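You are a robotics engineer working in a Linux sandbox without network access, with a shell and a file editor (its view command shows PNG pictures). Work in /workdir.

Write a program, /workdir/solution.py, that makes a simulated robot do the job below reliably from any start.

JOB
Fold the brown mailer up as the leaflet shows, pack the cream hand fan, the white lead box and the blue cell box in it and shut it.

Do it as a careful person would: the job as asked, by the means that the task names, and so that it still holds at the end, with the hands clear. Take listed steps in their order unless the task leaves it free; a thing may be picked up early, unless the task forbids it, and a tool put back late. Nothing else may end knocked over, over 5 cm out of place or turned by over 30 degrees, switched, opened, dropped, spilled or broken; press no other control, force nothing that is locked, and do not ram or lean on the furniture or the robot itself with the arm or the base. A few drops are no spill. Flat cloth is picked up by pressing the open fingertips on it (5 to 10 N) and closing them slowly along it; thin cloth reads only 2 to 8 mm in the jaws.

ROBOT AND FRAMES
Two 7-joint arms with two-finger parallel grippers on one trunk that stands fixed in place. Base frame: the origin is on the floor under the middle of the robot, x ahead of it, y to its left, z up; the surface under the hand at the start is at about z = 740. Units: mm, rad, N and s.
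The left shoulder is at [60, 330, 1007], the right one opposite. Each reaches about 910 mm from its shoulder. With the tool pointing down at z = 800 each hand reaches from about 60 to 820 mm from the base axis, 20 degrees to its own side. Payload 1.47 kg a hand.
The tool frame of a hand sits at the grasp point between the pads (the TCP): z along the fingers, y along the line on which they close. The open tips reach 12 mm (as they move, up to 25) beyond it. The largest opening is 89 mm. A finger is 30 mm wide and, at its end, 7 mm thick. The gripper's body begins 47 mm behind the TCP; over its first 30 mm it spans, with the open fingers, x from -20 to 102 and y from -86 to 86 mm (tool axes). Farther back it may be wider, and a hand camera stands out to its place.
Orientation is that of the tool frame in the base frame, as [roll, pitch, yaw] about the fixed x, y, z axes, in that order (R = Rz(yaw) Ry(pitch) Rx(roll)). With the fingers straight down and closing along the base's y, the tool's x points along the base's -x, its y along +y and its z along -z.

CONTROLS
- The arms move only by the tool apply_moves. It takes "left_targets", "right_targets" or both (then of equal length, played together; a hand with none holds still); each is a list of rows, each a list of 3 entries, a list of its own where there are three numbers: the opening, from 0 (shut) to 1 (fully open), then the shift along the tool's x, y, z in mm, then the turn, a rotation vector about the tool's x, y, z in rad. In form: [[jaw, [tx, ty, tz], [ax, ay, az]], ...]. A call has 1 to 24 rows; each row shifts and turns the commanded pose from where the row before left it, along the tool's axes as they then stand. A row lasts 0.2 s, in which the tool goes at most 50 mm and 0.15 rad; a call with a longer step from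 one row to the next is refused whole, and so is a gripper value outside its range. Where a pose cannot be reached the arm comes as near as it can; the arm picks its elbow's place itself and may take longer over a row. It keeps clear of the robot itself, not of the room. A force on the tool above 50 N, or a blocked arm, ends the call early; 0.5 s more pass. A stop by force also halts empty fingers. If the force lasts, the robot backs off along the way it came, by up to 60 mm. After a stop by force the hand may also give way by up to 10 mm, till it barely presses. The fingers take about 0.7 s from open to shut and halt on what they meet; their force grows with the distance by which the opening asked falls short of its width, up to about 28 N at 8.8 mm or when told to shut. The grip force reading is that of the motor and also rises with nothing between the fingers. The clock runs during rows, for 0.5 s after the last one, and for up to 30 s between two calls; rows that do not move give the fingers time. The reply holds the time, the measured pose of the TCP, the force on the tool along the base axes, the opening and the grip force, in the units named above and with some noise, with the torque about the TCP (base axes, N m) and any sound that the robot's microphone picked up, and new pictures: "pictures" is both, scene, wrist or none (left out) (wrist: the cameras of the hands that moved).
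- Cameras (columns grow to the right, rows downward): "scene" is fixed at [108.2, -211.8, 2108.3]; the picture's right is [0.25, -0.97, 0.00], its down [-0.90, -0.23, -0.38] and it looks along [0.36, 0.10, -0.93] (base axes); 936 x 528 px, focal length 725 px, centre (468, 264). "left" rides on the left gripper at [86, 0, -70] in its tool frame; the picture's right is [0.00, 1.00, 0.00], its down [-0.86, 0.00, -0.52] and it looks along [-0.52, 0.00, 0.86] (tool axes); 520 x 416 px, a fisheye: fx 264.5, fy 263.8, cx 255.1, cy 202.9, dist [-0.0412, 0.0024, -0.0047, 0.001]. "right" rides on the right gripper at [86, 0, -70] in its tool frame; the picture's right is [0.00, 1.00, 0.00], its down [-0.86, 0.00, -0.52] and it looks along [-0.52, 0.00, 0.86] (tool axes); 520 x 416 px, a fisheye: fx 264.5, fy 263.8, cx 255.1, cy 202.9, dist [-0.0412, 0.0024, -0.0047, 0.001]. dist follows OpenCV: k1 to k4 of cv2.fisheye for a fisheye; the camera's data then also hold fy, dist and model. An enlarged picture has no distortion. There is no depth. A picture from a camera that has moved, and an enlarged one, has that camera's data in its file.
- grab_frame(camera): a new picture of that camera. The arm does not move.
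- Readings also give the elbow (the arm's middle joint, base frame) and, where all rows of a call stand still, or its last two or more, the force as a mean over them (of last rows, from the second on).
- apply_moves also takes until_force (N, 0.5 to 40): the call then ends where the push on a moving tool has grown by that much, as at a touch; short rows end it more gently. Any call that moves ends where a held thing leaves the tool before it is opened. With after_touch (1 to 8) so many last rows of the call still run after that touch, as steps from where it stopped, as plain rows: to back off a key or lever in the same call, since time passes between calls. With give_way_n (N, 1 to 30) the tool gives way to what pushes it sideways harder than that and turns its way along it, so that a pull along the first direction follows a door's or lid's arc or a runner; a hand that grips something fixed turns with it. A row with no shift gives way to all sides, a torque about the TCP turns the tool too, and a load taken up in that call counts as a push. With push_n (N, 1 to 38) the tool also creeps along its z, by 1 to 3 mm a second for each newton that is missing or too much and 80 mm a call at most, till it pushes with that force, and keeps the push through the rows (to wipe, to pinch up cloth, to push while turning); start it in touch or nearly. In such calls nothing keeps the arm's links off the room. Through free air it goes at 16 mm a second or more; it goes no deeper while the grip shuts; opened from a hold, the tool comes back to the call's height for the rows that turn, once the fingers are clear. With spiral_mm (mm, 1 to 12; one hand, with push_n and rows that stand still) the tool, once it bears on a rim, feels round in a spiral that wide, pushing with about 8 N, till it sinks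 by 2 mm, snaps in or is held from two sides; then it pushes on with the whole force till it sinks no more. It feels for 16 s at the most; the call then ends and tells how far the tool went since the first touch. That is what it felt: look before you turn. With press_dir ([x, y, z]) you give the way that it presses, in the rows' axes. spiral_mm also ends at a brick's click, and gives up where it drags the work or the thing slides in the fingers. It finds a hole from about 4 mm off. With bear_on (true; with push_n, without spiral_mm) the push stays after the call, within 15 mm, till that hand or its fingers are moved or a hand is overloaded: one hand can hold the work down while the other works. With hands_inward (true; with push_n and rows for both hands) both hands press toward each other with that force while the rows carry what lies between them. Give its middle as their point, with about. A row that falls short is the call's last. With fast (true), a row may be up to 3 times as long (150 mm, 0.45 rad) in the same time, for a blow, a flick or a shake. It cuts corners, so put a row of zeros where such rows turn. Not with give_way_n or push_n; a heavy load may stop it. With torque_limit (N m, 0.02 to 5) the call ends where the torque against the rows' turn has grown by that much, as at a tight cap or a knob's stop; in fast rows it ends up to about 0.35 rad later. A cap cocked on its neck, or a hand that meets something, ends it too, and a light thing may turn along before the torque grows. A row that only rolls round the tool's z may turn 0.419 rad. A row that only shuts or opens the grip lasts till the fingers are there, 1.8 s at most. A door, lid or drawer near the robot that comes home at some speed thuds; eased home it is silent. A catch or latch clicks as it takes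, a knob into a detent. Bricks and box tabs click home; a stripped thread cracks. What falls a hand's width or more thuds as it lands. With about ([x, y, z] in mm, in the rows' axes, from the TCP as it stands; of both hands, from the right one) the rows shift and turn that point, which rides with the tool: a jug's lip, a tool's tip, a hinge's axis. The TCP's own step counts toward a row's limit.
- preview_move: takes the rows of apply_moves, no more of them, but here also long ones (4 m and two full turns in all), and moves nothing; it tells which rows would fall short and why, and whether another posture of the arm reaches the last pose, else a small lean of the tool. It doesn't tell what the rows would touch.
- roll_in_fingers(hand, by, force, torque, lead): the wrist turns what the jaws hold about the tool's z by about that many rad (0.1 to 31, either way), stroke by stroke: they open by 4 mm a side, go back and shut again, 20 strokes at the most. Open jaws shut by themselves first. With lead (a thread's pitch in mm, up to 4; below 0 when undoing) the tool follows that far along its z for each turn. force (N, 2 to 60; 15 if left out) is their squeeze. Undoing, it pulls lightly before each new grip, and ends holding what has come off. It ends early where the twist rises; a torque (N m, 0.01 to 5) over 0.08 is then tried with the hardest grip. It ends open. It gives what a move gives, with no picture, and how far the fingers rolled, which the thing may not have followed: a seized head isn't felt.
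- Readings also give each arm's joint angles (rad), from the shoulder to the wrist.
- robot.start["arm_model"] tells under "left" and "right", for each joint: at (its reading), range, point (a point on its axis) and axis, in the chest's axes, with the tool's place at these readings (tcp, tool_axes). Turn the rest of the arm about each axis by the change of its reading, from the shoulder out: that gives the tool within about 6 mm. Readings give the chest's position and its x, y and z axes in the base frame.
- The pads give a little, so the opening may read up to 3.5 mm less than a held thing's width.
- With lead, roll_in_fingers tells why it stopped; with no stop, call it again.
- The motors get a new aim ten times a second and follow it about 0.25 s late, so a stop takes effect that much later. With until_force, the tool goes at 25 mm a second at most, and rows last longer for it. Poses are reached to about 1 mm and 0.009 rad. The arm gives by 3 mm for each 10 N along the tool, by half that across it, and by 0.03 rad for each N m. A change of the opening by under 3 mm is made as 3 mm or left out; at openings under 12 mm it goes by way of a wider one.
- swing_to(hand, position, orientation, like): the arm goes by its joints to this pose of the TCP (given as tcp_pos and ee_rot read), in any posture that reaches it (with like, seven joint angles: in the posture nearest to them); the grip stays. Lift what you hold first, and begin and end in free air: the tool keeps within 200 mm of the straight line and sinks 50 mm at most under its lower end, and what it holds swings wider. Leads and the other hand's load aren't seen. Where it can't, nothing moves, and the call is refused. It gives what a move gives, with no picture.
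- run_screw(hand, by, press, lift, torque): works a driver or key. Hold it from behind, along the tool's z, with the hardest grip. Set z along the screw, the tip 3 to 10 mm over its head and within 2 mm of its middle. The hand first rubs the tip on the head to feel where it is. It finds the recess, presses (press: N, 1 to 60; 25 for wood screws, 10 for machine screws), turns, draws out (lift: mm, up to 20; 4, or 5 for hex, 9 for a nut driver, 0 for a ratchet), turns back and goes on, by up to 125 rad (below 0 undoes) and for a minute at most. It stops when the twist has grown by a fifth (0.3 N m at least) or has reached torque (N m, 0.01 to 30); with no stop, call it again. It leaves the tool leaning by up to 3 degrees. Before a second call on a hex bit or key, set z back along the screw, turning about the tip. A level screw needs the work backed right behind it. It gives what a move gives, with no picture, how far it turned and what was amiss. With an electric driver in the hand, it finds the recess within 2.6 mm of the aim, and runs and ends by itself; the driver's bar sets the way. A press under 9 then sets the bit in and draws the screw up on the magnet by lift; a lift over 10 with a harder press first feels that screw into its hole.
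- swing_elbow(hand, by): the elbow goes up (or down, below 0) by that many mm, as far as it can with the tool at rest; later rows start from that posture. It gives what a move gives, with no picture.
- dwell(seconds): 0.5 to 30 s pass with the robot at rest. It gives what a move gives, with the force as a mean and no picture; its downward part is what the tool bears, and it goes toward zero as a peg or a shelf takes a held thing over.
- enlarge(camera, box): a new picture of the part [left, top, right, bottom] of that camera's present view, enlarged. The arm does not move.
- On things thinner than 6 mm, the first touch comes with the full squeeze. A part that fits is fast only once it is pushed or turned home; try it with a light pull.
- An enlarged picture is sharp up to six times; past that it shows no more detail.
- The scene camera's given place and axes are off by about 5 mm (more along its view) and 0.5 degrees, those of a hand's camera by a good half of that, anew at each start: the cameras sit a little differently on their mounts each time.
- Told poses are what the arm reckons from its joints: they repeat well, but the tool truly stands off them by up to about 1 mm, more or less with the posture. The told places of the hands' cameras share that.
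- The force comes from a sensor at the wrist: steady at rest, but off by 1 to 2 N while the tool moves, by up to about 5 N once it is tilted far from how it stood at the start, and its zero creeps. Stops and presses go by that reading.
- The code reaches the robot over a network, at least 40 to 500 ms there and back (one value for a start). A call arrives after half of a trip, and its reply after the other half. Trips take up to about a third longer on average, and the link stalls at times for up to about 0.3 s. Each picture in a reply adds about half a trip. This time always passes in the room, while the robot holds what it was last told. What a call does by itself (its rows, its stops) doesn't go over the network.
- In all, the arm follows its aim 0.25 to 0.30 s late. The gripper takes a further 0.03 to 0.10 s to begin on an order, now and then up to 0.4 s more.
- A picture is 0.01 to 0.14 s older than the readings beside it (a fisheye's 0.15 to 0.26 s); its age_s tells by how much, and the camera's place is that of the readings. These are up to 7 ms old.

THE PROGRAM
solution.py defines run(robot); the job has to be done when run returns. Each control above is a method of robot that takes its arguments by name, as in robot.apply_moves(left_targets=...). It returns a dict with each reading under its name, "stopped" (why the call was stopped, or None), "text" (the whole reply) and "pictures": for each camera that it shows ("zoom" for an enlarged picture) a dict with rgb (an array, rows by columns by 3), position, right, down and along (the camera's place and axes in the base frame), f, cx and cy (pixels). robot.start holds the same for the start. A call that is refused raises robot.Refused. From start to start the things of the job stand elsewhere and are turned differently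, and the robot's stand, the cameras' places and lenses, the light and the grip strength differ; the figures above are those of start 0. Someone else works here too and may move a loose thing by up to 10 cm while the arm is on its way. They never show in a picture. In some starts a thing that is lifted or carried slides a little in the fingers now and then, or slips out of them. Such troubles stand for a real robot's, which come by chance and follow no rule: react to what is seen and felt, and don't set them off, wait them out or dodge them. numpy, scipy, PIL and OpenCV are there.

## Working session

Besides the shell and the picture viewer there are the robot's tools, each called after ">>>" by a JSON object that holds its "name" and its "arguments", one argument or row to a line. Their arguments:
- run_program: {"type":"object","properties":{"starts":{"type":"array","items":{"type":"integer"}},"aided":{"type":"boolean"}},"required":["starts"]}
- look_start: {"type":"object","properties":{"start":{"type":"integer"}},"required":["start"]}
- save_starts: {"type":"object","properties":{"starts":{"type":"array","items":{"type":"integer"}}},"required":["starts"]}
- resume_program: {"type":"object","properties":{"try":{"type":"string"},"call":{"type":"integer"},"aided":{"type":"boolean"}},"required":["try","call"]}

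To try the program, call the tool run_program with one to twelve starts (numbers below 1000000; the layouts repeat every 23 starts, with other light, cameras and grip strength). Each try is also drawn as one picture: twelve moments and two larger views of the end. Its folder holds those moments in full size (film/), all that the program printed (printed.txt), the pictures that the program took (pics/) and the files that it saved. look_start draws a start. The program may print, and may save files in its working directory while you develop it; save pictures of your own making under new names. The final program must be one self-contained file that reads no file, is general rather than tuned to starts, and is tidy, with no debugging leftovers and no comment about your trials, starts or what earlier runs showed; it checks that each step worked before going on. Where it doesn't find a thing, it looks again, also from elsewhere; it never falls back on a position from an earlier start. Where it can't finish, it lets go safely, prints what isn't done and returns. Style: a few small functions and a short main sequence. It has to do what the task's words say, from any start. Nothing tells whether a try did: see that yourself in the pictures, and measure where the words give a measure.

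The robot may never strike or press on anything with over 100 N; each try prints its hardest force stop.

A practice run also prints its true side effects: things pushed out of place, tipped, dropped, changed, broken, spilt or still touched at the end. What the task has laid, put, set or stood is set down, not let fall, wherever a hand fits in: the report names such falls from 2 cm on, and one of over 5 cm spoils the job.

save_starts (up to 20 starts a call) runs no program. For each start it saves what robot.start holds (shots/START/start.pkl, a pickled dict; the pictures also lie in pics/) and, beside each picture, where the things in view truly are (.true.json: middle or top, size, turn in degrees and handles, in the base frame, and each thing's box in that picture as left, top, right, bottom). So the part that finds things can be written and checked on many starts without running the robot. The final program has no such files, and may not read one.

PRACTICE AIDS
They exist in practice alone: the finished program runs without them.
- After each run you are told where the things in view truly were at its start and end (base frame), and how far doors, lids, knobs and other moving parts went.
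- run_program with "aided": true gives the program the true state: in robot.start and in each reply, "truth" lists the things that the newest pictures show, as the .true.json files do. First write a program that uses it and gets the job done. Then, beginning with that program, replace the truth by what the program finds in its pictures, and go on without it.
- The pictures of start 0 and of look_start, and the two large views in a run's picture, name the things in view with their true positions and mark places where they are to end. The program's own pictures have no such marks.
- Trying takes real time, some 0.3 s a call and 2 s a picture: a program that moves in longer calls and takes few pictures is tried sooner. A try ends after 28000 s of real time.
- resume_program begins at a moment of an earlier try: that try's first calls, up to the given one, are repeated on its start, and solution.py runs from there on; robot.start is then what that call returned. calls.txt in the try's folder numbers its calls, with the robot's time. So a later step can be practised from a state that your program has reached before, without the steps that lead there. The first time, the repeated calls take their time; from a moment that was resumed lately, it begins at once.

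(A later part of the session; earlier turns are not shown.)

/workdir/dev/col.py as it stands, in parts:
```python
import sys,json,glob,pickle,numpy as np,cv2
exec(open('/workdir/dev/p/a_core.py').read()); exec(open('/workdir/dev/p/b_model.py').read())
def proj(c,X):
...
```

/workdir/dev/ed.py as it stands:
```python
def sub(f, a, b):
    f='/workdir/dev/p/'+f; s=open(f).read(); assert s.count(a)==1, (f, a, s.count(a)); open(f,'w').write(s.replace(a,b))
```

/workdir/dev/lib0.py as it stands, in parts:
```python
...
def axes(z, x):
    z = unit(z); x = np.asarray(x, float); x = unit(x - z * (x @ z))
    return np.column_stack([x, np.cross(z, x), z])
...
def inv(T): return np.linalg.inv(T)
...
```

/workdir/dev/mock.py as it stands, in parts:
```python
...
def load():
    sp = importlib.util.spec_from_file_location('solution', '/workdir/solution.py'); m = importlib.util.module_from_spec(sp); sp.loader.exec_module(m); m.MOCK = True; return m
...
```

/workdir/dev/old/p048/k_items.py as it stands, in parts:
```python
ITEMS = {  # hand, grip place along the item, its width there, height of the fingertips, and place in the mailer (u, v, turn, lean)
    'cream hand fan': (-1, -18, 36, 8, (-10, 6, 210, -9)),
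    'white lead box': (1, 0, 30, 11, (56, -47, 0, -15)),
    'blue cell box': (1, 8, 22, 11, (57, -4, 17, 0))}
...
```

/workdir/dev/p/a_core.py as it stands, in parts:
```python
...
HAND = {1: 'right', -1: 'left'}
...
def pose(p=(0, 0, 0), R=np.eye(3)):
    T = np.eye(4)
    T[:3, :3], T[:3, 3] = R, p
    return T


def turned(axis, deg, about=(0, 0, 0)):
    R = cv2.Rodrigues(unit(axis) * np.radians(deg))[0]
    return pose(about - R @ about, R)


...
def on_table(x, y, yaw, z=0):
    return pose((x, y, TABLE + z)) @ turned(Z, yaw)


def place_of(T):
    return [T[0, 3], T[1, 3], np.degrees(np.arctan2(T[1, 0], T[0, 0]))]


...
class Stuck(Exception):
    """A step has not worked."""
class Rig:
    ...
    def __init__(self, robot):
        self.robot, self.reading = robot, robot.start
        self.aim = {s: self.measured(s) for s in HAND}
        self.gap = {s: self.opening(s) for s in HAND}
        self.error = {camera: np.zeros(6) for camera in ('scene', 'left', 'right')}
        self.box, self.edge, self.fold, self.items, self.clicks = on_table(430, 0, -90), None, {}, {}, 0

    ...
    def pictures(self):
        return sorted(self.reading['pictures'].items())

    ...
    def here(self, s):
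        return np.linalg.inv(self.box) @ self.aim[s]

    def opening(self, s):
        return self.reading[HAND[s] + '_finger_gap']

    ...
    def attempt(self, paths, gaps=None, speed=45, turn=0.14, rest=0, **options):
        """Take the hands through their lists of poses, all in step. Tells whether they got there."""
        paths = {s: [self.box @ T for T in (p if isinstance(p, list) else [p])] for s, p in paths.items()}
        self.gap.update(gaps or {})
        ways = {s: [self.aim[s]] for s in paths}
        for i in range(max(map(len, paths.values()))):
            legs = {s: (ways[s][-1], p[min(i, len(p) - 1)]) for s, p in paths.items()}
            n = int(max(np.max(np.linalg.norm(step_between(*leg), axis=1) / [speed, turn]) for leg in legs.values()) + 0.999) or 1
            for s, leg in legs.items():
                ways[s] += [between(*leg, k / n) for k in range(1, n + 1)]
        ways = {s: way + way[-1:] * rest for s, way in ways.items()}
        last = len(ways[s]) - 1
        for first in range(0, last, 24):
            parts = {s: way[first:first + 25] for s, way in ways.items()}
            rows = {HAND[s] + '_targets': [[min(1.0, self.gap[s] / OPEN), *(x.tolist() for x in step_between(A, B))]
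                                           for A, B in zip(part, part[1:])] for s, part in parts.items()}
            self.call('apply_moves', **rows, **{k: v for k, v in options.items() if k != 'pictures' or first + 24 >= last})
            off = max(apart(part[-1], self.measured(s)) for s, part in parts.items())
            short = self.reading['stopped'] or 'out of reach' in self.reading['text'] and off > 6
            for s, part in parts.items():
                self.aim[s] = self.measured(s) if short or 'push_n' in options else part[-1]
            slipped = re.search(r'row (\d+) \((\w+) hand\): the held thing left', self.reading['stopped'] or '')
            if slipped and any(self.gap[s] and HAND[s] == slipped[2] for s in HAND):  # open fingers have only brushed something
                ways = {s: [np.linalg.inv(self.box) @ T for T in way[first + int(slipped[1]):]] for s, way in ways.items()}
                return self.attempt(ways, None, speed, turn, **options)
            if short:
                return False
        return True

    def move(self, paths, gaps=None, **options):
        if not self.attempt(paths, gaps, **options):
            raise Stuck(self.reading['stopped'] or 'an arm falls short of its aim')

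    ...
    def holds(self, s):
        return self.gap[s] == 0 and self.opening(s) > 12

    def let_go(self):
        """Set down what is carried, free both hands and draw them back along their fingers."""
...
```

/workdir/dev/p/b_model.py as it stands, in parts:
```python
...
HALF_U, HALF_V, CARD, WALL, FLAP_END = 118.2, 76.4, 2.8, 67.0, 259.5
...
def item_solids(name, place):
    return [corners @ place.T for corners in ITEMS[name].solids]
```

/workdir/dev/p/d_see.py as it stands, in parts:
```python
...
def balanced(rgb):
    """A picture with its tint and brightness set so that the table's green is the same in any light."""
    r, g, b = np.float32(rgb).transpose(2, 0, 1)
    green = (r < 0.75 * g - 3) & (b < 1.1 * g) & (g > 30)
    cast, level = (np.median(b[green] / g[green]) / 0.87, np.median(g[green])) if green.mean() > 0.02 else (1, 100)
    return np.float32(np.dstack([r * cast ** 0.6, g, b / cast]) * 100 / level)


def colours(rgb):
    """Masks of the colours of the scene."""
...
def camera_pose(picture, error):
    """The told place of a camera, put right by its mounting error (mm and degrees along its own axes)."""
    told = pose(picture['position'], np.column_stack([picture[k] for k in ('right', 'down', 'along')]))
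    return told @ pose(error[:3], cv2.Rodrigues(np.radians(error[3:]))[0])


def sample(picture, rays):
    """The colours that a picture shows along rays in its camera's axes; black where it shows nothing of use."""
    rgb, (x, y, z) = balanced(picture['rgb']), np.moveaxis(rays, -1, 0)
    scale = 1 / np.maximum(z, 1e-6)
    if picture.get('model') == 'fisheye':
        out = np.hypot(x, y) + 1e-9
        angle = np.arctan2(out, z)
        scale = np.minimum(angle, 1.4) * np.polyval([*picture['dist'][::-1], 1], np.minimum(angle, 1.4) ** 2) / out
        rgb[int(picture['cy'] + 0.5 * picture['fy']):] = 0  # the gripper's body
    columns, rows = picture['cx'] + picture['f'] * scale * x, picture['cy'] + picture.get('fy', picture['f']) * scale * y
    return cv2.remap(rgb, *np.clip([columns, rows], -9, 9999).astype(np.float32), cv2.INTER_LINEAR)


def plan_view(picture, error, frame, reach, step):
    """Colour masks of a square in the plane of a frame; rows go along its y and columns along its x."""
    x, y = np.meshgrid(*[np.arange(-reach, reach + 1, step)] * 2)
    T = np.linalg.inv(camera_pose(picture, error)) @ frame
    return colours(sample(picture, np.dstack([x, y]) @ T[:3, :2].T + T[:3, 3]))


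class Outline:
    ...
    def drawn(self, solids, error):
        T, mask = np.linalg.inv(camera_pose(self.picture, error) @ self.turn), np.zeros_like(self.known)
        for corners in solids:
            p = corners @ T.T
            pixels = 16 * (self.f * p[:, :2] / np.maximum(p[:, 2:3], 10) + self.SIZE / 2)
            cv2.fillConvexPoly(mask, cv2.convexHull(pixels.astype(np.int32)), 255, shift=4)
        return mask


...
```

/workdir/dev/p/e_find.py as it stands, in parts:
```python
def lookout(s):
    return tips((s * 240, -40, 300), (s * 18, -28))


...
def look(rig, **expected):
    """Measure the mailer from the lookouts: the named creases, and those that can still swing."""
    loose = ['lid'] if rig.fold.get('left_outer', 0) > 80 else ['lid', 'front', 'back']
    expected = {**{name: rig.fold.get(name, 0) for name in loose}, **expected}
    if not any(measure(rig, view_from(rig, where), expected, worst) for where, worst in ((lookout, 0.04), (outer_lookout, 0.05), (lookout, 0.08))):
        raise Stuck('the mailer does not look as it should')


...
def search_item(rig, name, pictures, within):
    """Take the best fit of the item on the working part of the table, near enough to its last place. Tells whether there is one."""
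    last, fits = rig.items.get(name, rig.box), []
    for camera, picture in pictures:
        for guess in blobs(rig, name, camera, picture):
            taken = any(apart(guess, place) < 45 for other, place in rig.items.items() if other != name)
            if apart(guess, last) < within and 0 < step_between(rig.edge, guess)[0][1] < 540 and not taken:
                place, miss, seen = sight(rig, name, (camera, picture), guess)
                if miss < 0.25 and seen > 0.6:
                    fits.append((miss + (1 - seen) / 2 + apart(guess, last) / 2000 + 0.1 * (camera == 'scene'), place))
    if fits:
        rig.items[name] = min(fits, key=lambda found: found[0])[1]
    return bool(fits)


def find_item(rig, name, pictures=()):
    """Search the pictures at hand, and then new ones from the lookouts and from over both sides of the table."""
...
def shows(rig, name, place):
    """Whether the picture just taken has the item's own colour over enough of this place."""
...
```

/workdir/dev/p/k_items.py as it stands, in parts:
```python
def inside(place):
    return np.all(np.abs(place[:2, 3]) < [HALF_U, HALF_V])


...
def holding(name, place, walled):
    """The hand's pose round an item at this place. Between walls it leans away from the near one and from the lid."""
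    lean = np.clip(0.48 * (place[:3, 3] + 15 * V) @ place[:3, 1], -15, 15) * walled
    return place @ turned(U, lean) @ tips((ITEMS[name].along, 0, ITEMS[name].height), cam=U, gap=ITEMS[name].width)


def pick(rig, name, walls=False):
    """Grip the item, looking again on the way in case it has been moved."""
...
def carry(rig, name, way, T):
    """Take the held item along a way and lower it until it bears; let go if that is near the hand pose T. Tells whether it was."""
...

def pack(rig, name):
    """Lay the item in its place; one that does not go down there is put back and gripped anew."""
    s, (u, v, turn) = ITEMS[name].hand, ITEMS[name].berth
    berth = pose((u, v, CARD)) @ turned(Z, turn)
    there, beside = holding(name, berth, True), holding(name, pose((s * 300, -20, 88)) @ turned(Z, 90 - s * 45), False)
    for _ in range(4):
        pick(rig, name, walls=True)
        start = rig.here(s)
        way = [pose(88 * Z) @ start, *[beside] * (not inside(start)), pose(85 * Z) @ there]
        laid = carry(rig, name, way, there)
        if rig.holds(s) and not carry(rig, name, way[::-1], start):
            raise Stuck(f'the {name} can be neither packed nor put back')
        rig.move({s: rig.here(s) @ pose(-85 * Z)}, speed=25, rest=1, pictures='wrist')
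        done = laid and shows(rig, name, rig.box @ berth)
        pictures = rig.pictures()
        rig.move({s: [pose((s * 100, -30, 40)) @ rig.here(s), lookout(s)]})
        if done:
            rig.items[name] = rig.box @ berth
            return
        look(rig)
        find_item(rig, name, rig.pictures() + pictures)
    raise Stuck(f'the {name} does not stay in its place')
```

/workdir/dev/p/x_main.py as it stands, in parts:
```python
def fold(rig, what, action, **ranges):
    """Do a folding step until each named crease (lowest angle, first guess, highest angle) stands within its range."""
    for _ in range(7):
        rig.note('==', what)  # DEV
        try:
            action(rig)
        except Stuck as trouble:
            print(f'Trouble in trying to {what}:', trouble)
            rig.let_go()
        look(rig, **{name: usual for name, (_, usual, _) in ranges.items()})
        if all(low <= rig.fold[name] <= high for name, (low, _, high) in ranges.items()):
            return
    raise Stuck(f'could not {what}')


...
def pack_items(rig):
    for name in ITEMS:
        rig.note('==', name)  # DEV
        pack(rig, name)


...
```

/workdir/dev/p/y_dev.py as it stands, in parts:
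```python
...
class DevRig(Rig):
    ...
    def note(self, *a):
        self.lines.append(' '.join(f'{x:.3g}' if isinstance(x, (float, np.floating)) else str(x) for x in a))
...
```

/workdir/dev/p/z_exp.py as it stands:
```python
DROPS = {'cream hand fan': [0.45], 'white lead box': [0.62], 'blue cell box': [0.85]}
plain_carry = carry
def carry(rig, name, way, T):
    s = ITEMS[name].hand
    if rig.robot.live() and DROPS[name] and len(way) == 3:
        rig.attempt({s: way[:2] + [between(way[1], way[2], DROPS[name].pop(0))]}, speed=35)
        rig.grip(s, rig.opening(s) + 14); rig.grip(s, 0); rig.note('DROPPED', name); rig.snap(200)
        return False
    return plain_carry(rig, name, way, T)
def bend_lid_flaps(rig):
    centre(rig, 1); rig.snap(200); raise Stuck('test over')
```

>>> {"name": "resume_program", "arguments": {
  "try": "081_start63",
  "call": 196,
  "aided": true
}}

```text
start 63: the program ran to its end; ended at 703 s after 110 calls; force stops 0; side effects: packing cell box was dropped, not set down; blue cell box was let fall 6 cm into its place; picture: runs/083_start63/film.png
truly, at the start (base frame, mm): brown mailer middle [493.0, 33.0, 741.0], turned -98.0 degrees; cream hand fan middle [606.0, 447.0, 761.0], turned -129.0 degrees; brown mailer inside top [497.0, 32.0, 743.0], turned -98.0 degrees; white lead box middle [469.0, -301.0, 750.0], turned 133.0 degrees; blue cell box middle [625.0, -226.0, 751.0], turned 153.0 degrees; brown mailer left front ear middle [406.0, 197.0, 741.0], turned to -0.0 degrees (shut 90.0, open 0.0); brown mailer left outer wall middle [515.0, 184.0, 741.0], turned to 0.0 degrees (shut 90.0, open 0.0); brown mailer left wall top middle [520.0, 221.0, 741.0], turned to 0.0 degrees (shut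 90.0, open 0.0); brown mailer front wall middle [384.0, 48.0, 741.0], turned to 0.0 degrees (shut 90.0, open 0.0); brown mailer left inner wall middle [525.0, 257.0, 741.0], turned to 0.0 degrees (shut 90.0, open 0.0); brown mailer right inner wall middle [461.0, -192.0, 741.0], turned to 0.0 degrees (shut 90.0, open 0.0); brown mailer right wall top middle [467.0, -155.0, 741.0], turned to 0.0 degrees (shut 90.0, open 0.0); brown mailer left back ear middle [623.0, 166.0, 741.0], turned to 0.0 degrees (shut 90.0, open 0.0); brown mailer right outer wall middle [472.0, -118.0, 741.0], turned to 0.0 degrees (shut 90.0, open 0.0); brown mailer right front ear middle [364.0, -100.0, 741.0], turned to -0.0 degrees (shut 90.0, open 0.0); brown mailer back wall middle [603.0, 17.0, 741.0], turned to -0.0 degrees (shut 90.0, open 0.0)
truly, at the end (base frame, mm): brown mailer middle [455.0, 36.0, 741.0], turned -88.0 degrees; cream hand fan middle [462.0, 47.0, 764.0], turned 32.0 degrees; brown mailer inside top [459.0, 36.0, 743.0], turned -88.0 degrees; white lead box middle [412.0, -13.0, 753.0], turned 93.0 degrees; blue cell box middle [439.0, 10.0, 768.0], turned -80.0 degrees; brown mailer tuck flap middle [537.0, 38.0, 990.0], turned to 0.0 degrees (shut 90.0, open 0.0); brown mailer left lid wing middle [530.0, 171.0, 887.0], turned to 1.2 degrees (shut 90.0, open 0.0); brown mailer right lid wing middle [537.0, -95.0, 887.0], turned to 1.1 degrees (shut 90.0, open 0.0); brown mailer lid middle [534.0, 38.0, 884.0], turned to -0.8 degrees (shut 90.0, open 0.0); brown mailer left wall top middle [452.0, 151.0, 810.0], turned to 86.8 degrees (shut 90.0, open 0.0); brown mailer right wall top middle [458.0, -79.0, 810.0], turned to 87.0 degrees (shut 90.0, open 0.0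); brown mailer left outer wall middle [452.0, 154.0, 776.0], turned to 89.6 degrees (shut 90.0, open 0.0); brown mailer right outer wall middle [458.0, -83.0, 776.0], turned to 89.6 degrees (shut 90.0, open 0.0); brown mailer left inner wall middle [452.0, 147.0, 776.0], turned to 92.5 degrees (shut 90.0, open 0.0); brown mailer right inner wall middle [458.0, -75.0, 776.0], turned to 92.3 degrees (shut 90.0, open 0.0); brown mailer left front ear middle [411.0, 150.0, 774.0], turned to 89.6 degrees (shut 90.0, open 0.0)
truly, parts that move: brown mailer left front ear turns from 90 (shut) to 0 (open) degrees: -0 at the start, -18.6 to 159.4 on the way, 89.6 at the end; brown mailer left outer wall turns from 90 (shut) to 0 (open) degrees: 0 at the start, -0.1 to 90.2 on the way, 89.6 at the end; brown mailer left wall top turns from 90 (shut) to 0 (open) degrees: 0 at the start, 0 to 99 on the way, 86.8 at the end; brown mailer front wall turns from 90 (shut) to 0 (open) degrees: 0 at the start, 0 to 143.7 on the way, 90 at the end; brown mailer left inner wall turns from 90 (shut) to 0 (open) degrees: 0 at the start, 0 to 108.6 on the way, 92.5 at the end; brown mailer right inner wall turns from 90 (shut) to 0 (open) degrees: 0 at the start, 0 to 107.3 on the way, 92.3 at the end; brown mailer right wall top turns from 90 (shut) to 0 (open) degrees: 0 at the start, 0 to 99.1 on the way, 87 at the end; brown mailer left back ear turns from 90 (shut) to 0 (open) degrees: 0 at the start, -75.6 to 157.5 on the way, 89.6 at the end
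Stopped: the blue cell box is not to be seen. Not done: pack items, bend lid flaps, shut lid
['== blue cell box'] 435s real
```

```bash
cd /workdir; dev/cut 083_start63 "== cream" "XXX" 140 150 | grep -v -E "carry:|pack:" 
```

```text
== cream hand fan
191 t482 pick:584 l[-450  145  121] F[0 0 0] g62
sight cream hand fan left [608.5 444.8 138.3] 0.524 0.985
sight cream hand fan left [604.1 447.7 -38.9] 0.0194 0.983
192 t484 pick:588 l[-452  145   66] F[0 0 0] g62
193 t487 pick:589 l[-452  145   11] F[0 0 0] g62
sight cream hand fan left [605.8 447.4 -39.3] 0.134 0.788
194 t489 pick:593 l[-452  145    7] F[0 1 2] g36
   moved cream hand fan [-175.    -8.9  108. ] yaw 78.7 tilt 8
   moved cream hand fan [-184.9   -4.6   57. ] yaw 79.7 tilt 24
DROPPED cream hand fan
   snap d=[ 0.3  1.2 -0.3] t0 bw=89 fw=89 lbe=90 lfe=90 liw=92 low=90 lwt=87
LOOK [454.8   5.3 -88.6] moved [-0.   1.   0.1] miss 0.009 seen 0.96 l=-1 | true d=[ 0.3  0.2 -0.4] t0 lfe=90 liw=92 low=90 lwt=87 rfe=90 riw=92 row=9
sight cream hand fan left [444.2 173.1  79.2] 0.161 1
sight cream hand fan left [ 446.   176.2 -100.5] 0.518 0.97
sight cream hand fan right [436.7 226.7  70.5] 0.442 1
sight cream hand fan right [449.1 288.7 -89.3] 0.438 0.941
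sight cream hand fan left [446.4 178.   80.3] 0.229 1
sight cream hand fan left [446.9 178.6 -98.5] 0.513 0.998
208 t518 pinch_front_wall:760 r[ 62 -91 108] F[0 0 0] g71
209 t520 pinch_front_wall:761 r[ 62 -77  49] F[0 0 0] g71
210 t521 pinch_front_wall:762 r[ 60 -77  43] F[0 1 0] g3
211 t524 slide:771 l[-244  -47  309] F[0 0 0] g89 r[ 60 -77  43] F[0 0 1] g3
   moved cream hand fan [-249.1  -17.8   21. ] yaw 80.6 tilt 4
LOOK [456.1 -70.8 -88.4] moved [-0.8 -0.5  0.3] miss 0.003 seen 0.65 b=91 l=-2 | true d=[ 0.2 -0.2  0.4] t0 bw=89 fw=90 lfe=90 liw=92 rbe=90 rfe=90 ri
212 t526 move_mailer:780 r[ 61 -76  45] F[0 0 0] g50
213 t527 move_mailer:781 r[ 61 -77 134] F[0 0 0] g50
LOOK [457.5 -71.2 -88.5] moved [ 0.5  1.3 -0.1] miss 0.007 seen 0.99 l=-3 b=92 | true d=[-0.3 -1.5  0.5] t0 lfe=90 liw=92 low=90 lwt=87 rfe=90 riw=92 
sight cream hand fan left [432.7 176.7  81.4] 0.0595 0.985
sight cream hand fan left [437.1 182.3 -93.3] 0.457 0.869
sight cream hand fan right [433.3 194.6  82. ] 0.275 1
sight cream hand fan right [440.6 237.8 -97. ] 0.507 0.977
219 t540 pick:584 l[-231  -23  121] F[0 0 0] g62
sight cream hand fan left [432.8 176.5  81.3] 0.0187 0.986
sight cream hand fan left [436.7 183.3 -94.8] 0.519 0.966
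220 t543 pick:588 l[-232  -22   66] F[0 0 0] g62
221 t546 pick:589 l[-231  -22   11] F[0 0 0] g62
sight cream hand fan left [432.5 178.   81.7] 0.118 0.839
222 t548 pick:593 l[-231  -22    7] F[ 0 -1  3] g36
   moved cream hand fan [ -8.1   4.8 108. ] yaw 120 tilt 12
   moved cream hand fan [-8.1  5.8 37. ] yaw 120 tilt 12
   moved cream hand fan [-8.1  4.8 30. ] yaw 120 tilt 12
set down 6.28
   moved cream hand fan [-9.1  6.8 24. ] yaw 120 tilt 4
shows 0.827 2.63e+03
== white lead box
229 t568 pick:584 r[268   4 124] F[0 0 0] g56
sight white lead box right [ 469.4 -339.7  133.7] 0.0546 0.97
230 t570 pick:588 r[269   6  69] F[0 0 0] g56
231 t573 pick:589 r[269   5  14] F[0 0 0] g56
sight white lead box right [ 469.8 -339.9  -46.4] 0.0601 0.988
232 t575 pick:593 r[269   5  11] F[0 0 0] g30
   moved white lead box [143.9 -34.3  97. ] yaw 197 tilt 9
   moved white lead box [149.  -30.4  36. ] yaw 179 tilt 56
DROPPED white lead box
   snap d=[-0.3 -1.5  0.5] t0 bw=89 fw=90 rbe=90 rfe=90 riw=92 row=90 rwt=87
LOOK [457.6 -71.1 -88.5] moved [-0.2  0.1 -0. ] miss 0.007 seen 0.86 l=-3 | true d=[-0.1 -1.6  0.5] t0 lfe=90 liw=92 low=90 lwt=87 rfe=90 riw=92 row=9
sight white lead box right [ 428.7 -209.9   94. ] 0.161 0.986
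sight white lead box right [ 764.  -548.4  178.5] 0.228 0.739
sight white lead box right [ 424.3 -209.6  100.8] 0.197 0.987
246 t602 pinch_front_wall:760 r[ 61 -90 108] F[0 0 0] g70
247 t603 pinch_front_wall:761 r[ 61 -76  48] F[0 0 0] g70
248 t605 pinch_front_wall:762 r[ 60 -76  41] F[0 0 0] g3
249 t607 slide:771 l[-243  -47  311] F[0 0 0] g89 r[ 59 -76  42] F[0 0 0] g3
   moved cream hand fan [-9.9  7.5 24. ] yaw 122 tilt 4
   moved white lead box [243.2 -30.1  10. ] yaw 180 tilt 0
LOOK [455.2  36.4 -88.2] moved [-0.5  0.4  0.3] miss 0.003 seen 0.58 b=91 l=-3 | true d=[ 0.4 -0.2  0.2] t0 bw=89 fw=90 lfe=90 liw=92 rbe=90 rfe=90 ri
250 t609 move_mailer:780 r[ 60 -77  44] F[0 0 0] g50
251 t611 move_mailer:781 r[ 60 -77 134] F[0 0 0] g50
LOOK [456.5  35.8 -88.5] moved [ 0.6  1.3 -0.2] miss 0.008 seen 0.88 l=-3 b=92 | true d=[-0.2 -1.5  0.5] t0 lfe=90 liw=92 low=90 lwt=87 rfe=90 riw=92 
sight white lead box left [ 430.4 -208.5   93.4] 0.13 0.993
sight white lead box right [ 430.4 -207.1   91.3] 0.113 0.999
257 t624 pick:584 r[242 -33 124] F[0 0 0] g55
sight white lead box right [ 431.1 -207.9   91.5] 0.0452 1
258 t626 pick:588 r[243 -32  68] F[0 0 0] g55
259 t629 pick:589 r[243 -32  13] F[0 0 0] g55
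sight white lead box right [ 431.2 -208.   -88.7] 0.0289 0.991
260 t630 pick:593 r[243 -32  10] F[0 0 0] g30
   moved white lead box [ 47.6 -43.8  97. ] yaw 180 tilt 15
   moved white lead box [ 47.6 -43.8  26. ] yaw 180 tilt 15
   moved white lead box [ 47.7 -42.8  16. ] yaw 180 tilt 15
set down 3.24
   moved white lead box [ 47.6 -44.8  13. ] yaw 179 tilt 0
shows 0.822 1.86e+03
== blue cell box
267 t650 pick:584 r[382 167 123] F[0 0 0] g48
sight blue cell box right [ 623.2 -334.2  153.8] 0.0463 0.999
268 t652 pick:588 r[382 166  68] F[0 0 0] g48
269 t655 pick:589 r[382 166  14] F[0 0 0] g48
sight blue cell box right [ 624.  -334.4  -26.4] 0.0248 0.984
270 t657 pick:593 r[382 166  12] F[0 0 0] g22
   moved blue cell box [91.7 -5.  97. ] yaw 202 tilt 3
   moved blue cell box [ 25.3 -18.2  29. ] yaw 8.45 tilt 155
DROPPED blue cell box
   snap d=[-0.2 -1.5  0.5] t0 bw=89 fw=90 lwt=87 rbe=90 rfe=90 riw=92 row=90 rwt=87
LOOK [456.5  36.  -88.4] moved [-0.2 -0.   0. ] miss 0.008 seen 0.82 l=-4 | true d=[-0.1 -1.5  0.4] t0 lfe=90 liw=92 low=90 lwt=87 rfe=90 riw=92 row=9
296 t702 let_go:195 l[-200   19  381] F[0 0 0] g89
297 t703 let_go:195 r[202  19 380] F[1 0 0] g89
```

View /workdir/runs/083_start63/film.png

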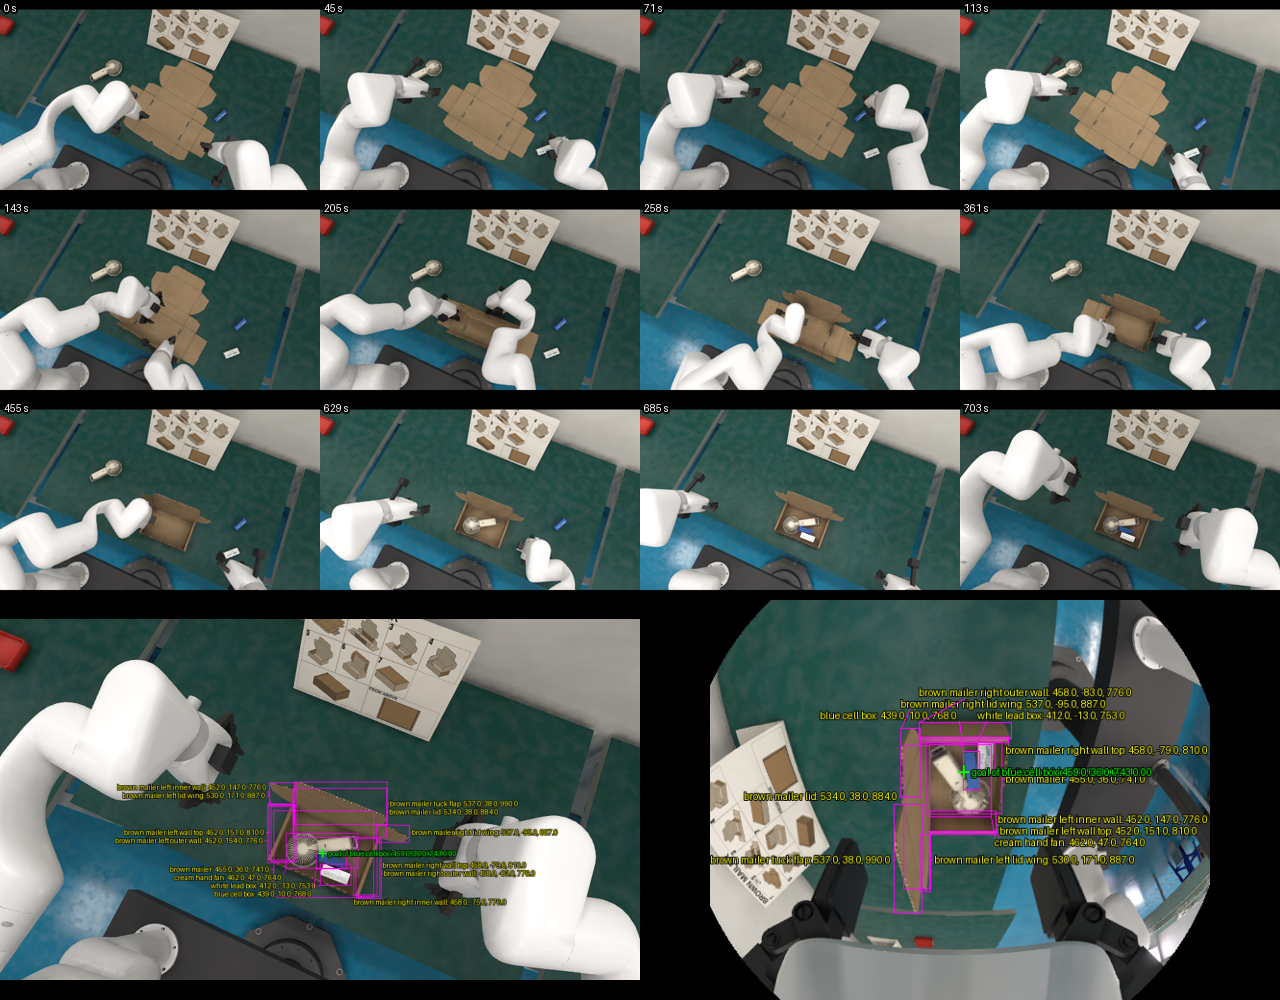

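```bash
cd /workdir; python3 - <<'E'
import sys; sys.path.insert(0,'dev')
from ed import sub
s=open('dev/p/d_see.py').read()
a=s.index('def sample('); b=s.index('def plan_view(')
s=s[:a]+'''def pixels(picture, rays):
    """The columns and rows at which a picture shows rays in its camera's axes."""
    x, y, z = np.moveaxis(rays, -1, 0)
    scale = 1 / np.maximum(z, 1e-6)
    if picture.get('model') == 'fisheye':
        out = np.hypot(x, y) + 1e-9
        angle = np.minimum(np.arctan2(out, z), 1.4)
        scale = angle * np.polyval([*picture['dist'][::-1], 1], angle ** 2) / out
    return np.clip([picture['cx'] + picture['f'] * scale * x, picture['cy'] + picture.get('fy', picture['f']) * scale * y], -9, 9999)


def sample(picture, rays):
    """The colours that a picture shows along rays in its camera's axes; black where it shows nothing of use."""
    rgb = balanced(picture['rgb'])
    if picture.get('model') == 'fisheye':
        rgb[int(picture['cy'] + 0.5 * picture['fy']):] = 0  # the gripper's body
    return cv2.remap(rgb, *np.float32(pixels(picture, rays)), cv2.INTER_LINEAR)


def painted_out(picture, error, solids):
    """A picture in which the pale parts of these solids are black."""
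    mask, T = np.zeros(picture['rgb'].shape[:2], np.uint8), np.linalg.inv(camera_pose(picture, error))
    for corners in solids:
        cv2.fillConvexPoly(mask, cv2.convexHull(np.int32(pixels(picture, corners @ T[:3].T).T)), 1)
    mask = cv2.dilate(mask, np.ones((9, 9))) & colours(balanced(picture['rgb']))['pale']
    return {**picture, 'rgb': picture['rgb'] * (1 - mask[..., None])}


'''+s[b:]
s=s.replace("            pixels = 16 * (self.f","            at = 16 * (self.f").replace("cv2.convexHull(pixels.astype(np.int32))","cv2.convexHull(np.int32(at))")
open('dev/p/d_see.py','w').write(s)
sub('a_core.py', "self.box, self.edge, self.fold, self.items, self.clicks = on_table(430, 0, -90), None, {}, {}, 0",
 "self.box, self.edge, self.fold, self.clicks = on_table(430, 0, -90), None, {}, 0\n        self.items, self.packed = {}, {}")
sub('e_find.py', """    last, fits = rig.items.get(name, rig.box), []
    for camera, picture in pictures:
""", """    last, fits = rig.items.get(name, rig.box), []
    packed = [corners for other, berth in rig.packed.items() for corners in item_solids(other, rig.box @ berth)]
    for camera, picture in pictures:
        picture = painted_out(picture, rig.error[camera], packed)
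""")
sub('k_items.py', "            rig.items[name] = rig.box @ berth\n", "            rig.packed[name] = berth\n            del rig.items[name]\n")
E
cat > dev/t9.py <<'E'
import sys, pickle, zlib; sys.path.insert(0,'/workdir/dev')
from mock import load
import numpy as np
m=load(); t=pickle.load(open('/workdir/runs/083_start63/tape.pkl','rb'))
class R: pass
rig=R(); rig.error={c:np.zeros(6) for c in ('left','right','scene')}; rig.note=print
rig.box=m.on_table(456.5,36,-88.4); rig.edge=m.on_table(300,0,-90)
rig.packed={n: m.pose((*m.ITEMS[n].berth[:2],2.8))@m.turned(m.Z,m.ITEMS[n].berth[2]) for n in list(m.ITEMS)[:2]}
for i in range(271,296):
    r=pickle.loads(zlib.decompress(t[i][1]))
    if r.get('pictures'):
        rig.items={'blue cell box': m.on_table(624,-334,0)}
        print(i, list(r['pictures']), m.search_item(rig,'blue cell box',sorted(r['pictures'].items()),650), np.array(m.place_of(np.linalg.inv(rig.box)@rig.items['blue cell box'])))
E
dev/mk; python3 dev/t9.py
```

```text
274 ['right'] False [374.5 157.1  88.4]
279 ['right', 'left'] False [374.5 157.1  88.4]
283 ['scene', 'right', 'left'] False [374.5 157.1  88.4]
287 ['scene', 'right', 'left'] False [374.5 157.1  88.4]
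sight blue cell box right [426.   29.9 103.8] 0.12455447 0.9310840860957128
291 ['scene', 'right', 'left'] True [   5.2  -30.6 -167.8]
295 ['scene', 'right', 'left'] False [374.5 157.1  88.4]
```

```bash
cd /workdir; cat >> dev/t9.py <<'E'
import cv2
rows=[]
for i in (274,279,283,291):
    r=pickle.loads(zlib.decompress(t[i][1]))
    for cam,p in sorted(r['pictures'].items()):
        if cam=='scene': continue
        packed=[c for o,b in rig.packed.items() for c in m.item_solids(o,rig.box@b)]
        q=m.painted_out(p,rig.error[cam],packed)
        x,y=np.meshgrid(np.arange(-130,130,1.),np.arange(100,-100,-1.)); T=np.linalg.inv(m.camera_pose(p,rig.error[cam]))@rig.box@m.pose(12*m.Z)
        rays=np.dstack([x,y])@T[:3,:2].T+T[:3,3]
        a=np.uint8(np.clip(m.sample(p,rays),0,255)); c=m.colours(m.sample(q,rays)); b=np.zeros_like(a)
        for k,col in dict(table=(0,120,0),card=(150,100,40),blue=(0,0,255),pale=(255,255,255)).items(): b[c[k]]=col
        rows.append(np.vstack([a,b]))
cv2.imwrite('/workdir/dev/g1.png',np.hstack(rows[:5])[...,::-1])
E
python3 dev/t9.py >/dev/null
```

```text
(no output)
```

View /workdir/dev/g1.png

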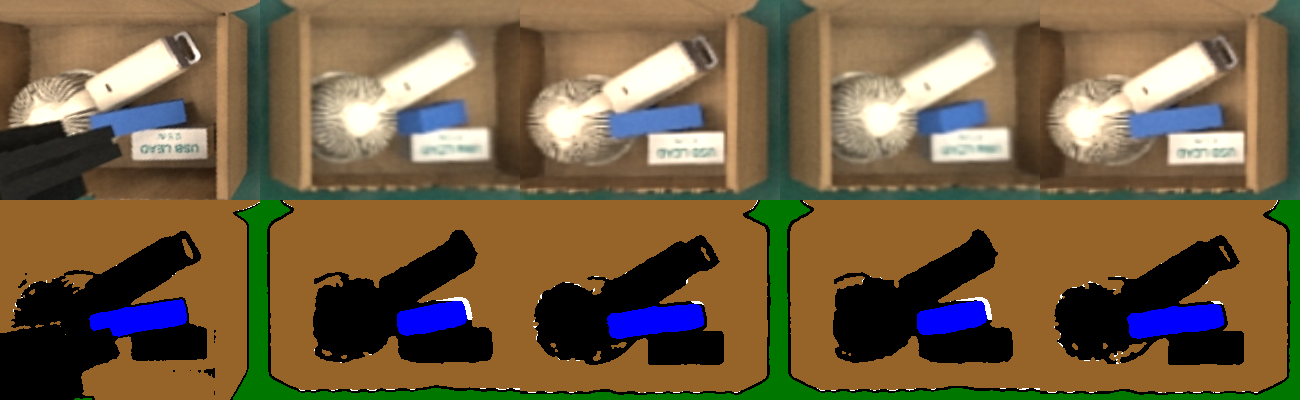

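```bash
cd /workdir; python3 - <<'E'
import sys; sys.path.insert(0,'dev')
from ed import sub
sub('d_see.py', '"""A picture in which the pale parts of these solids are black."""', '"""A picture in which these pale solids look like card."""')
sub('d_see.py', """    mask = cv2.dilate(mask, np.ones((9, 9))) & colours(balanced(picture['rgb']))['pale']
    return {**picture, 'rgb': picture['rgb'] * (1 - mask[..., None])}""", """    mask = cv2.dilate(mask, np.ones((7, 7))) & ~colours(balanced(picture['rgb']))['blue']
    return {**picture, 'rgb': np.where(mask[..., None], [135, 104, 69], picture['rgb'])}""")
E
sed -i "s/^DROPS = .*/DROPS = {'cream hand fan': [0.72], 'white lead box': [0.9], 'blue cell box': [0.85]}/" dev/p/z_exp.py; dev/mk; python3 dev/t9.py
```

```text
sight blue cell box right [439.7  23.3  99.7] 0.12651959 0.998305443926006
274 ['right'] True [  12.3  -17.1 -171.9]
sight blue cell box left [442.4 -12.2 105. ] 0.2095638 0.9964064978939489
sight blue cell box right [436.6  28.5 100.4] 0.15837733 0.9955333352641335
279 ['right', 'left'] True [   6.9  -20.1 -171.2]
sight blue cell box left [442.5 -12.7 104.8] 0.21153554 0.9954578264390102
sight blue cell box right [436.7  28.5 100.1] 0.15222502 0.9960508022708294
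sight blue cell box scene [449.7   7.6  98.8] 0.20561329 0.9945939586787971
283 ['scene', 'right', 'left'] True [   7.   -20.  -171.5]
sight blue cell box left [445.5 -25.1 103.7] 0.3144507 0.9981303768979123
sight blue cell box right [435.2  30.2  99.3] 0.17384166 0.9976889109531772
sight blue cell box scene [449.7   7.5  99.1] 0.20300603 0.9955352643778554
287 ['scene', 'right', 'left'] True [   5.2  -21.4 -172.3]
sight blue cell box left [428.8 -20.9  98. ] 0.43096805 0.9993592957376171
sight blue cell box right [426.7  30.1 105.8] 0.16991933 0.9900772043651703
sight blue cell box scene [449.6   7.5  98.7] 0.2079787 0.9957544953433572
291 ['scene', 'right', 'left'] True [   5.1  -30.  -165.8]
sight blue cell box left [440.9 -10.7 105.2] 0.25042534 0.9975756611366623
sight blue cell box right [443.4  26.7 100. ] 0.18488061 0.9990649660236738
sight blue cell box scene [449.6   7.7  98.6] 0.20167702 0.9962580250089478
295 ['scene', 'right', 'left'] True [   9.   -13.3 -171.6]
```

>>> {"name": "resume_program", "arguments": {
  "try": "081_start63",
  "call": 196,
  "aided": true
}}

```text
start 63: the program ran to its end; ended at 503 s after 11 calls; force stops 0; side effects: none; picture: runs/084_start63/film.png
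truly, at the start (base frame, mm): brown mailer middle [493.0, 33.0, 741.0], turned -98.0 degrees; cream hand fan middle [606.0, 447.0, 761.0], turned -129.0 degrees; brown mailer inside top [497.0, 32.0, 743.0], turned -98.0 degrees; white lead box middle [469.0, -301.0, 750.0], turned 133.0 degrees; blue cell box middle [625.0, -226.0, 751.0], turned 153.0 degrees; brown mailer left front ear middle [406.0, 197.0, 741.0], turned to -0.0 degrees (shut 90.0, open 0.0); brown mailer left outer wall middle [515.0, 184.0, 741.0], turned to 0.0 degrees (shut 90.0, open 0.0); brown mailer left wall top middle [520.0, 221.0, 741.0], turned to 0.0 degrees (shut 90.0, open 0.0); brown mailer front wall middle [384.0, 48.0, 741.0], turned to 0.0 degrees (shut 90.0, open 0.0); brown mailer left inner wall middle [525.0, 257.0, 741.0], turned to 0.0 degrees (shut 90.0, open 0.0); brown mailer right inner wall middle [461.0, -192.0, 741.0], turned to 0.0 degrees (shut 90.0, open 0.0); brown mailer right wall top middle [467.0, -155.0, 741.0], turned to 0.0 degrees (shut 90.0, open 0.0); brown mailer left back ear middle [623.0, 166.0, 741.0], turned to 0.0 degrees (shut 90.0, open 0.0); brown mailer right outer wall middle [472.0, -118.0, 741.0], turned to 0.0 degrees (shut 90.0, open 0.0); brown mailer right front ear middle [364.0, -100.0, 741.0], turned to -0.0 degrees (shut 90.0, open 0.0); brown mailer back wall middle [603.0, 17.0, 741.0], turned to -0.0 degrees (shut 90.0, open 0.0)
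truly, at the end (base frame, mm): brown mailer middle [454.0, 16.0, 741.0], turned -89.0 degrees; cream hand fan middle [453.0, 53.0, 797.0], turned 1.0 degrees; brown mailer inside top [458.0, 16.0, 743.0], turned -89.0 degrees; white lead box middle [469.0, -340.0, 750.0], turned 134.0 degrees; blue cell box middle [624.0, -335.0, 751.0], turned 154.0 degrees; brown mailer tuck flap middle [535.0, 17.0, 990.0], turned to 0.0 degrees (shut 90.0, open 0.0); brown mailer lid middle [533.0, 17.0, 884.0], turned to -0.2 degrees (shut 90.0, open 0.0); brown mailer left lid wing middle [530.0, 150.0, 887.0], turned to 1.3 degrees (shut 90.0, open 0.0); brown mailer left wall top middle [452.0, 132.0, 810.0], turned to 87.0 degrees (shut 90.0, open 0.0); brown mailer left inner wall middle [452.0, 128.0, 776.0], turned to 92.4 degrees (shut 90.0, open 0.0); brown mailer left outer wall middle [452.0, 135.0, 776.0], turned to 89.6 degrees (shut 90.0, open 0.0); brown mailer front wall middle [377.0, 15.0, 775.0], turned to 89.2 degrees (shut 90.0, open 0.0); brown mailer back wall middle [531.0, 17.0, 776.0], turned to 89.1 degrees (shut 90.0, open 0.0); brown mailer right wall top middle [455.0, -99.0, 810.0], turned to 87.1 degrees (shut 90.0, open 0.0); brown mailer right lid wing middle [534.0, -116.0, 887.0], turned to 1.1 degrees (shut 90.0, open 0.0); brown mailer right inner wall middle [455.0, -95.0, 776.0], turned to 92.3 degrees (shut 90.0, open 0.0)
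truly, parts that move: brown mailer left front ear turns from 90 (shut) to 0 (open) degrees: -0 at the start, -0 to -0 on the way, -0 at the end; brown mailer left outer wall turns from 90 (shut) to 0 (open) degrees: 0 at the start, 0 to 89.6 on the way, 89.6 at the end; brown mailer left wall top turns from 90 (shut) to 0 (open) degrees: 0 at the start, 0 to 87 on the way, 87 at the end; brown mailer front wall turns from 90 (shut) to 0 (open) degrees: 0 at the start, 0 to 89.2 on the way, 89.2 at the end; brown mailer left inner wall turns from 90 (shut) to 0 (open) degrees: 0 at the start, 0 to 92.5 on the way, 92.4 at the end; brown mailer right inner wall turns from 90 (shut) to 0 (open) degrees: 0 at the start, 0 to 92.3 on the way, 92.3 at the end; brown mailer right wall top turns from 90 (shut) to 0 (open) degrees: 0 at the start, 0 to 87.1 on the way, 87.1 at the end; brown mailer left back ear turns from 90 (shut) to 0 (open) degrees: 0 at the start, 0 to 0 on the way, 0 at the end
Stopped: stopped in row 1 (left hand): the held thing left the tool; the commanded pose is now the measured one. Not done: pack items, bend lid flaps, shut lid
['== cream hand fan'] 70s real
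```

```bash
cd /workdir; python3 - <<'E'
import sys; sys.path.insert(0,'dev')
from ed import sub
sub('a_core.py', """        last = len(ways[s]) - 1
""", """        last, empty = len(ways[s]) - 1, [HAND[s] for s in HAND if self.gap[s] or self.opening(s) < 1.5]
""")
sub('a_core.py', "if slipped and any(self.gap[s] and HAND[s] == slipped[2] for s in HAND):  # open fingers have only brushed something",
 "if slipped and slipped[2] in empty:  # the fingers have only brushed something")
s=open('dev/p/k_items.py').read()
a=s.index('def pack(')
s=s[:a]+'''def lay_in(rig, name, berth):
    """Lay the item in its berth, or put it back if it does not go down there. Tells whether it is seen in the berth."""
    s = ITEMS[name].hand
    pick(rig, name, walls=True)
    start, there = rig.here(s), holding(name, berth, True)
    beside = holding(name, pose((s * 300, -20, 88)) @ turned(Z, 90 - s * 45), False)
    way = [pose(88 * Z) @ start, *[beside] * (not inside(start)), pose(85 * Z) @ there]
    laid = carry(rig, name, way, there)
    if rig.holds(s) and not carry(rig, name, way[::-1], start):
        raise Stuck(f'the {name} can be neither packed nor put back')
    rig.move({s: rig.here(s) @ pose(-85 * Z)}, speed=25, rest=1, pictures='wrist')
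    laid = laid and shows(rig, name, rig.box @ berth)
    rig.move({s: [pose((s * 100, -30, 40)) @ rig.here(s), lookout(s)]})
    return laid


def pack(rig, name):
    u, v, turn = ITEMS[name].berth
    berth = pose((u, v, CARD)) @ turned(Z, turn)
    for _ in range(4):
        if tried(rig, f'pack the {name}', lambda rig: lay_in(rig, name, berth)):
            rig.packed[name] = berth
            del rig.items[name]
            return
        look(rig)
        find_item(rig, name, rig.pictures())
    raise Stuck(f'the {name} does not stay in its place')
'''
open('dev/p/k_items.py','w').write(s)
sub('x_main.py', """        rig.note('==', what)  # DEV
        try:
            action(rig)
        except Stuck as trouble:
            print(f'Trouble in trying to {what}:', trouble)
            rig.let_go()
""", """        tried(rig, what, action)
""")
sub('x_main.py', "        rig.note('==', name)  # DEV\n", "")
open('dev/p/a_core.py','a').write('''

def tried(rig, what, action):
    """Gives what the action gives; where it gets stuck, the hands let go."""
    rig.note('==', what)  # DEV
    try:
        return action(rig)
    except Stuck as trouble:
        print(f'Trouble in trying to {what}:', trouble)
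        rig.let_go()
''')
E
dev/mk
```

```text
(no output)
```

>>> {"name": "resume_program", "arguments": {
  "try": "081_start63",
  "call": 196,
  "aided": true
}}

```text
start 63: the program ran to its end; ended at 813 s after 158 calls; force stops 0; side effects: packing lead box was dropped, not set down; packing cell box was dropped, not set down; white lead box was let fall 7 cm into its place; blue cell box was let fall 5 cm into its place; picture: runs/085_start63/film.png
truly, at the start (base frame, mm): brown mailer middle [493.0, 33.0, 741.0], turned -98.0 degrees; cream hand fan middle [606.0, 447.0, 761.0], turned -129.0 degrees; brown mailer inside top [497.0, 32.0, 743.0], turned -98.0 degrees; white lead box middle [469.0, -301.0, 750.0], turned 133.0 degrees; blue cell box middle [625.0, -226.0, 751.0], turned 153.0 degrees; brown mailer left front ear middle [406.0, 197.0, 741.0], turned to -0.0 degrees (shut 90.0, open 0.0); brown mailer left outer wall middle [515.0, 184.0, 741.0], turned to 0.0 degrees (shut 90.0, open 0.0); brown mailer left wall top middle [520.0, 221.0, 741.0], turned to 0.0 degrees (shut 90.0, open 0.0); brown mailer front wall middle [384.0, 48.0, 741.0], turned to 0.0 degrees (shut 90.0, open 0.0); brown mailer left inner wall middle [525.0, 257.0, 741.0], turned to 0.0 degrees (shut 90.0, open 0.0); brown mailer right inner wall middle [461.0, -192.0, 741.0], turned to 0.0 degrees (shut 90.0, open 0.0); brown mailer right wall top middle [467.0, -155.0, 741.0], turned to 0.0 degrees (shut 90.0, open 0.0); brown mailer left back ear middle [623.0, 166.0, 741.0], turned to 0.0 degrees (shut 90.0, open 0.0); brown mailer right outer wall middle [472.0, -118.0, 741.0], turned to 0.0 degrees (shut 90.0, open 0.0); brown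 mailer right front ear middle [364.0, -100.0, 741.0], turned to -0.0 degrees (shut 90.0, open 0.0); brown mailer back wall middle [603.0, 17.0, 741.0], turned to -0.0 degrees (shut 90.0, open 0.0)
truly, at the end (base frame, mm): brown mailer middle [454.0, 5.0, 741.0], turned -89.0 degrees; cream hand fan middle [461.0, 14.0, 764.0], turned 32.0 degrees; brown mailer inside top [458.0, 5.0, 743.0], turned -89.0 degrees; white lead box middle [413.0, -63.0, 753.0], turned 92.0 degrees; blue cell box middle [441.0, -77.0, 780.0], turned 91.0 degrees; brown mailer tuck flap middle [535.0, 7.0, 990.0], turned to 0.0 degrees (shut 90.0, open 0.0); brown mailer right lid wing middle [535.0, -126.0, 887.0], turned to 1.1 degrees (shut 90.0, open 0.0); brown mailer left lid wing middle [530.0, 139.0, 887.0], turned to 1.3 degrees (shut 90.0, open 0.0); brown mailer lid middle [533.0, 7.0, 884.0], turned to -0.3 degrees (shut 90.0, open 0.0); brown mailer right wall top middle [456.0, -110.0, 810.0], turned to 87.1 degrees (shut 90.0, open 0.0); brown mailer left wall top middle [452.0, 120.0, 810.0], turned to 86.9 degrees (shut 90.0, open 0.0); brown mailer right outer wall middle [457.0, -114.0, 776.0], turned to 89.6 degrees (shut 90.0, open 0.0); brown mailer left outer wall middle [452.0, 123.0, 776.0], turned to 89.6 degrees (shut 90.0, open 0.0); brown mailer right inner wall middle [456.0, -106.0, 776.0], turned to 92.3 degrees (shut 90.0, open 0.0); brown mailer left inner wall middle [452.0, 116.0, 776.0], turned to 92.5 degrees (shut 90.0, open 0.0); brown mailer right front ear middle [414.0, -111.0, 775.0], turned to 89.6 degrees (shut 90.0, open 0.0)
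truly, parts that move: brown mailer left front ear turns from 90 (shut) to 0 (open) degrees: -0 at the start, -0 to 89.6 on the way, 89.6 at the end; brown mailer left outer wall turns from 90 (shut) to 0 (open) degrees: 0 at the start, 0 to 89.6 on the way, 89.6 at the end; brown mailer left wall top turns from 90 (shut) to 0 (open) degrees: 0 at the start, 0 to 86.9 on the way, 86.9 at the end; brown mailer front wall turns from 90 (shut) to 0 (open) degrees: 0 at the start, 0 to 89.2 on the way, 89.2 at the end; brown mailer left inner wall turns from 90 (shut) to 0 (open) degrees: 0 at the start, 0 to 92.5 on the way, 92.5 at the end; brown mailer right inner wall turns from 90 (shut) to 0 (open) degrees: 0 at the start, 0 to 92.3 on the way, 92.3 at the end; brown mailer right wall top turns from 90 (shut) to 0 (open) degrees: 0 at the start, 0 to 87.1 on the way, 87.1 at the end; brown mailer left back ear turns from 90 (shut) to 0 (open) degrees: 0 at the start, 0 to 89.6 on the way, 89.6 at the end
Trouble in trying to pack the white lead box: the white lead box cannot be gripped
Trouble in trying to pack the white lead box: the white lead box cannot be gripped
Stopped: the blue cell box is not to be seen. Not done: pack items, bend lid flaps, shut lid
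['== pack the blue cell box'] 444s real
```

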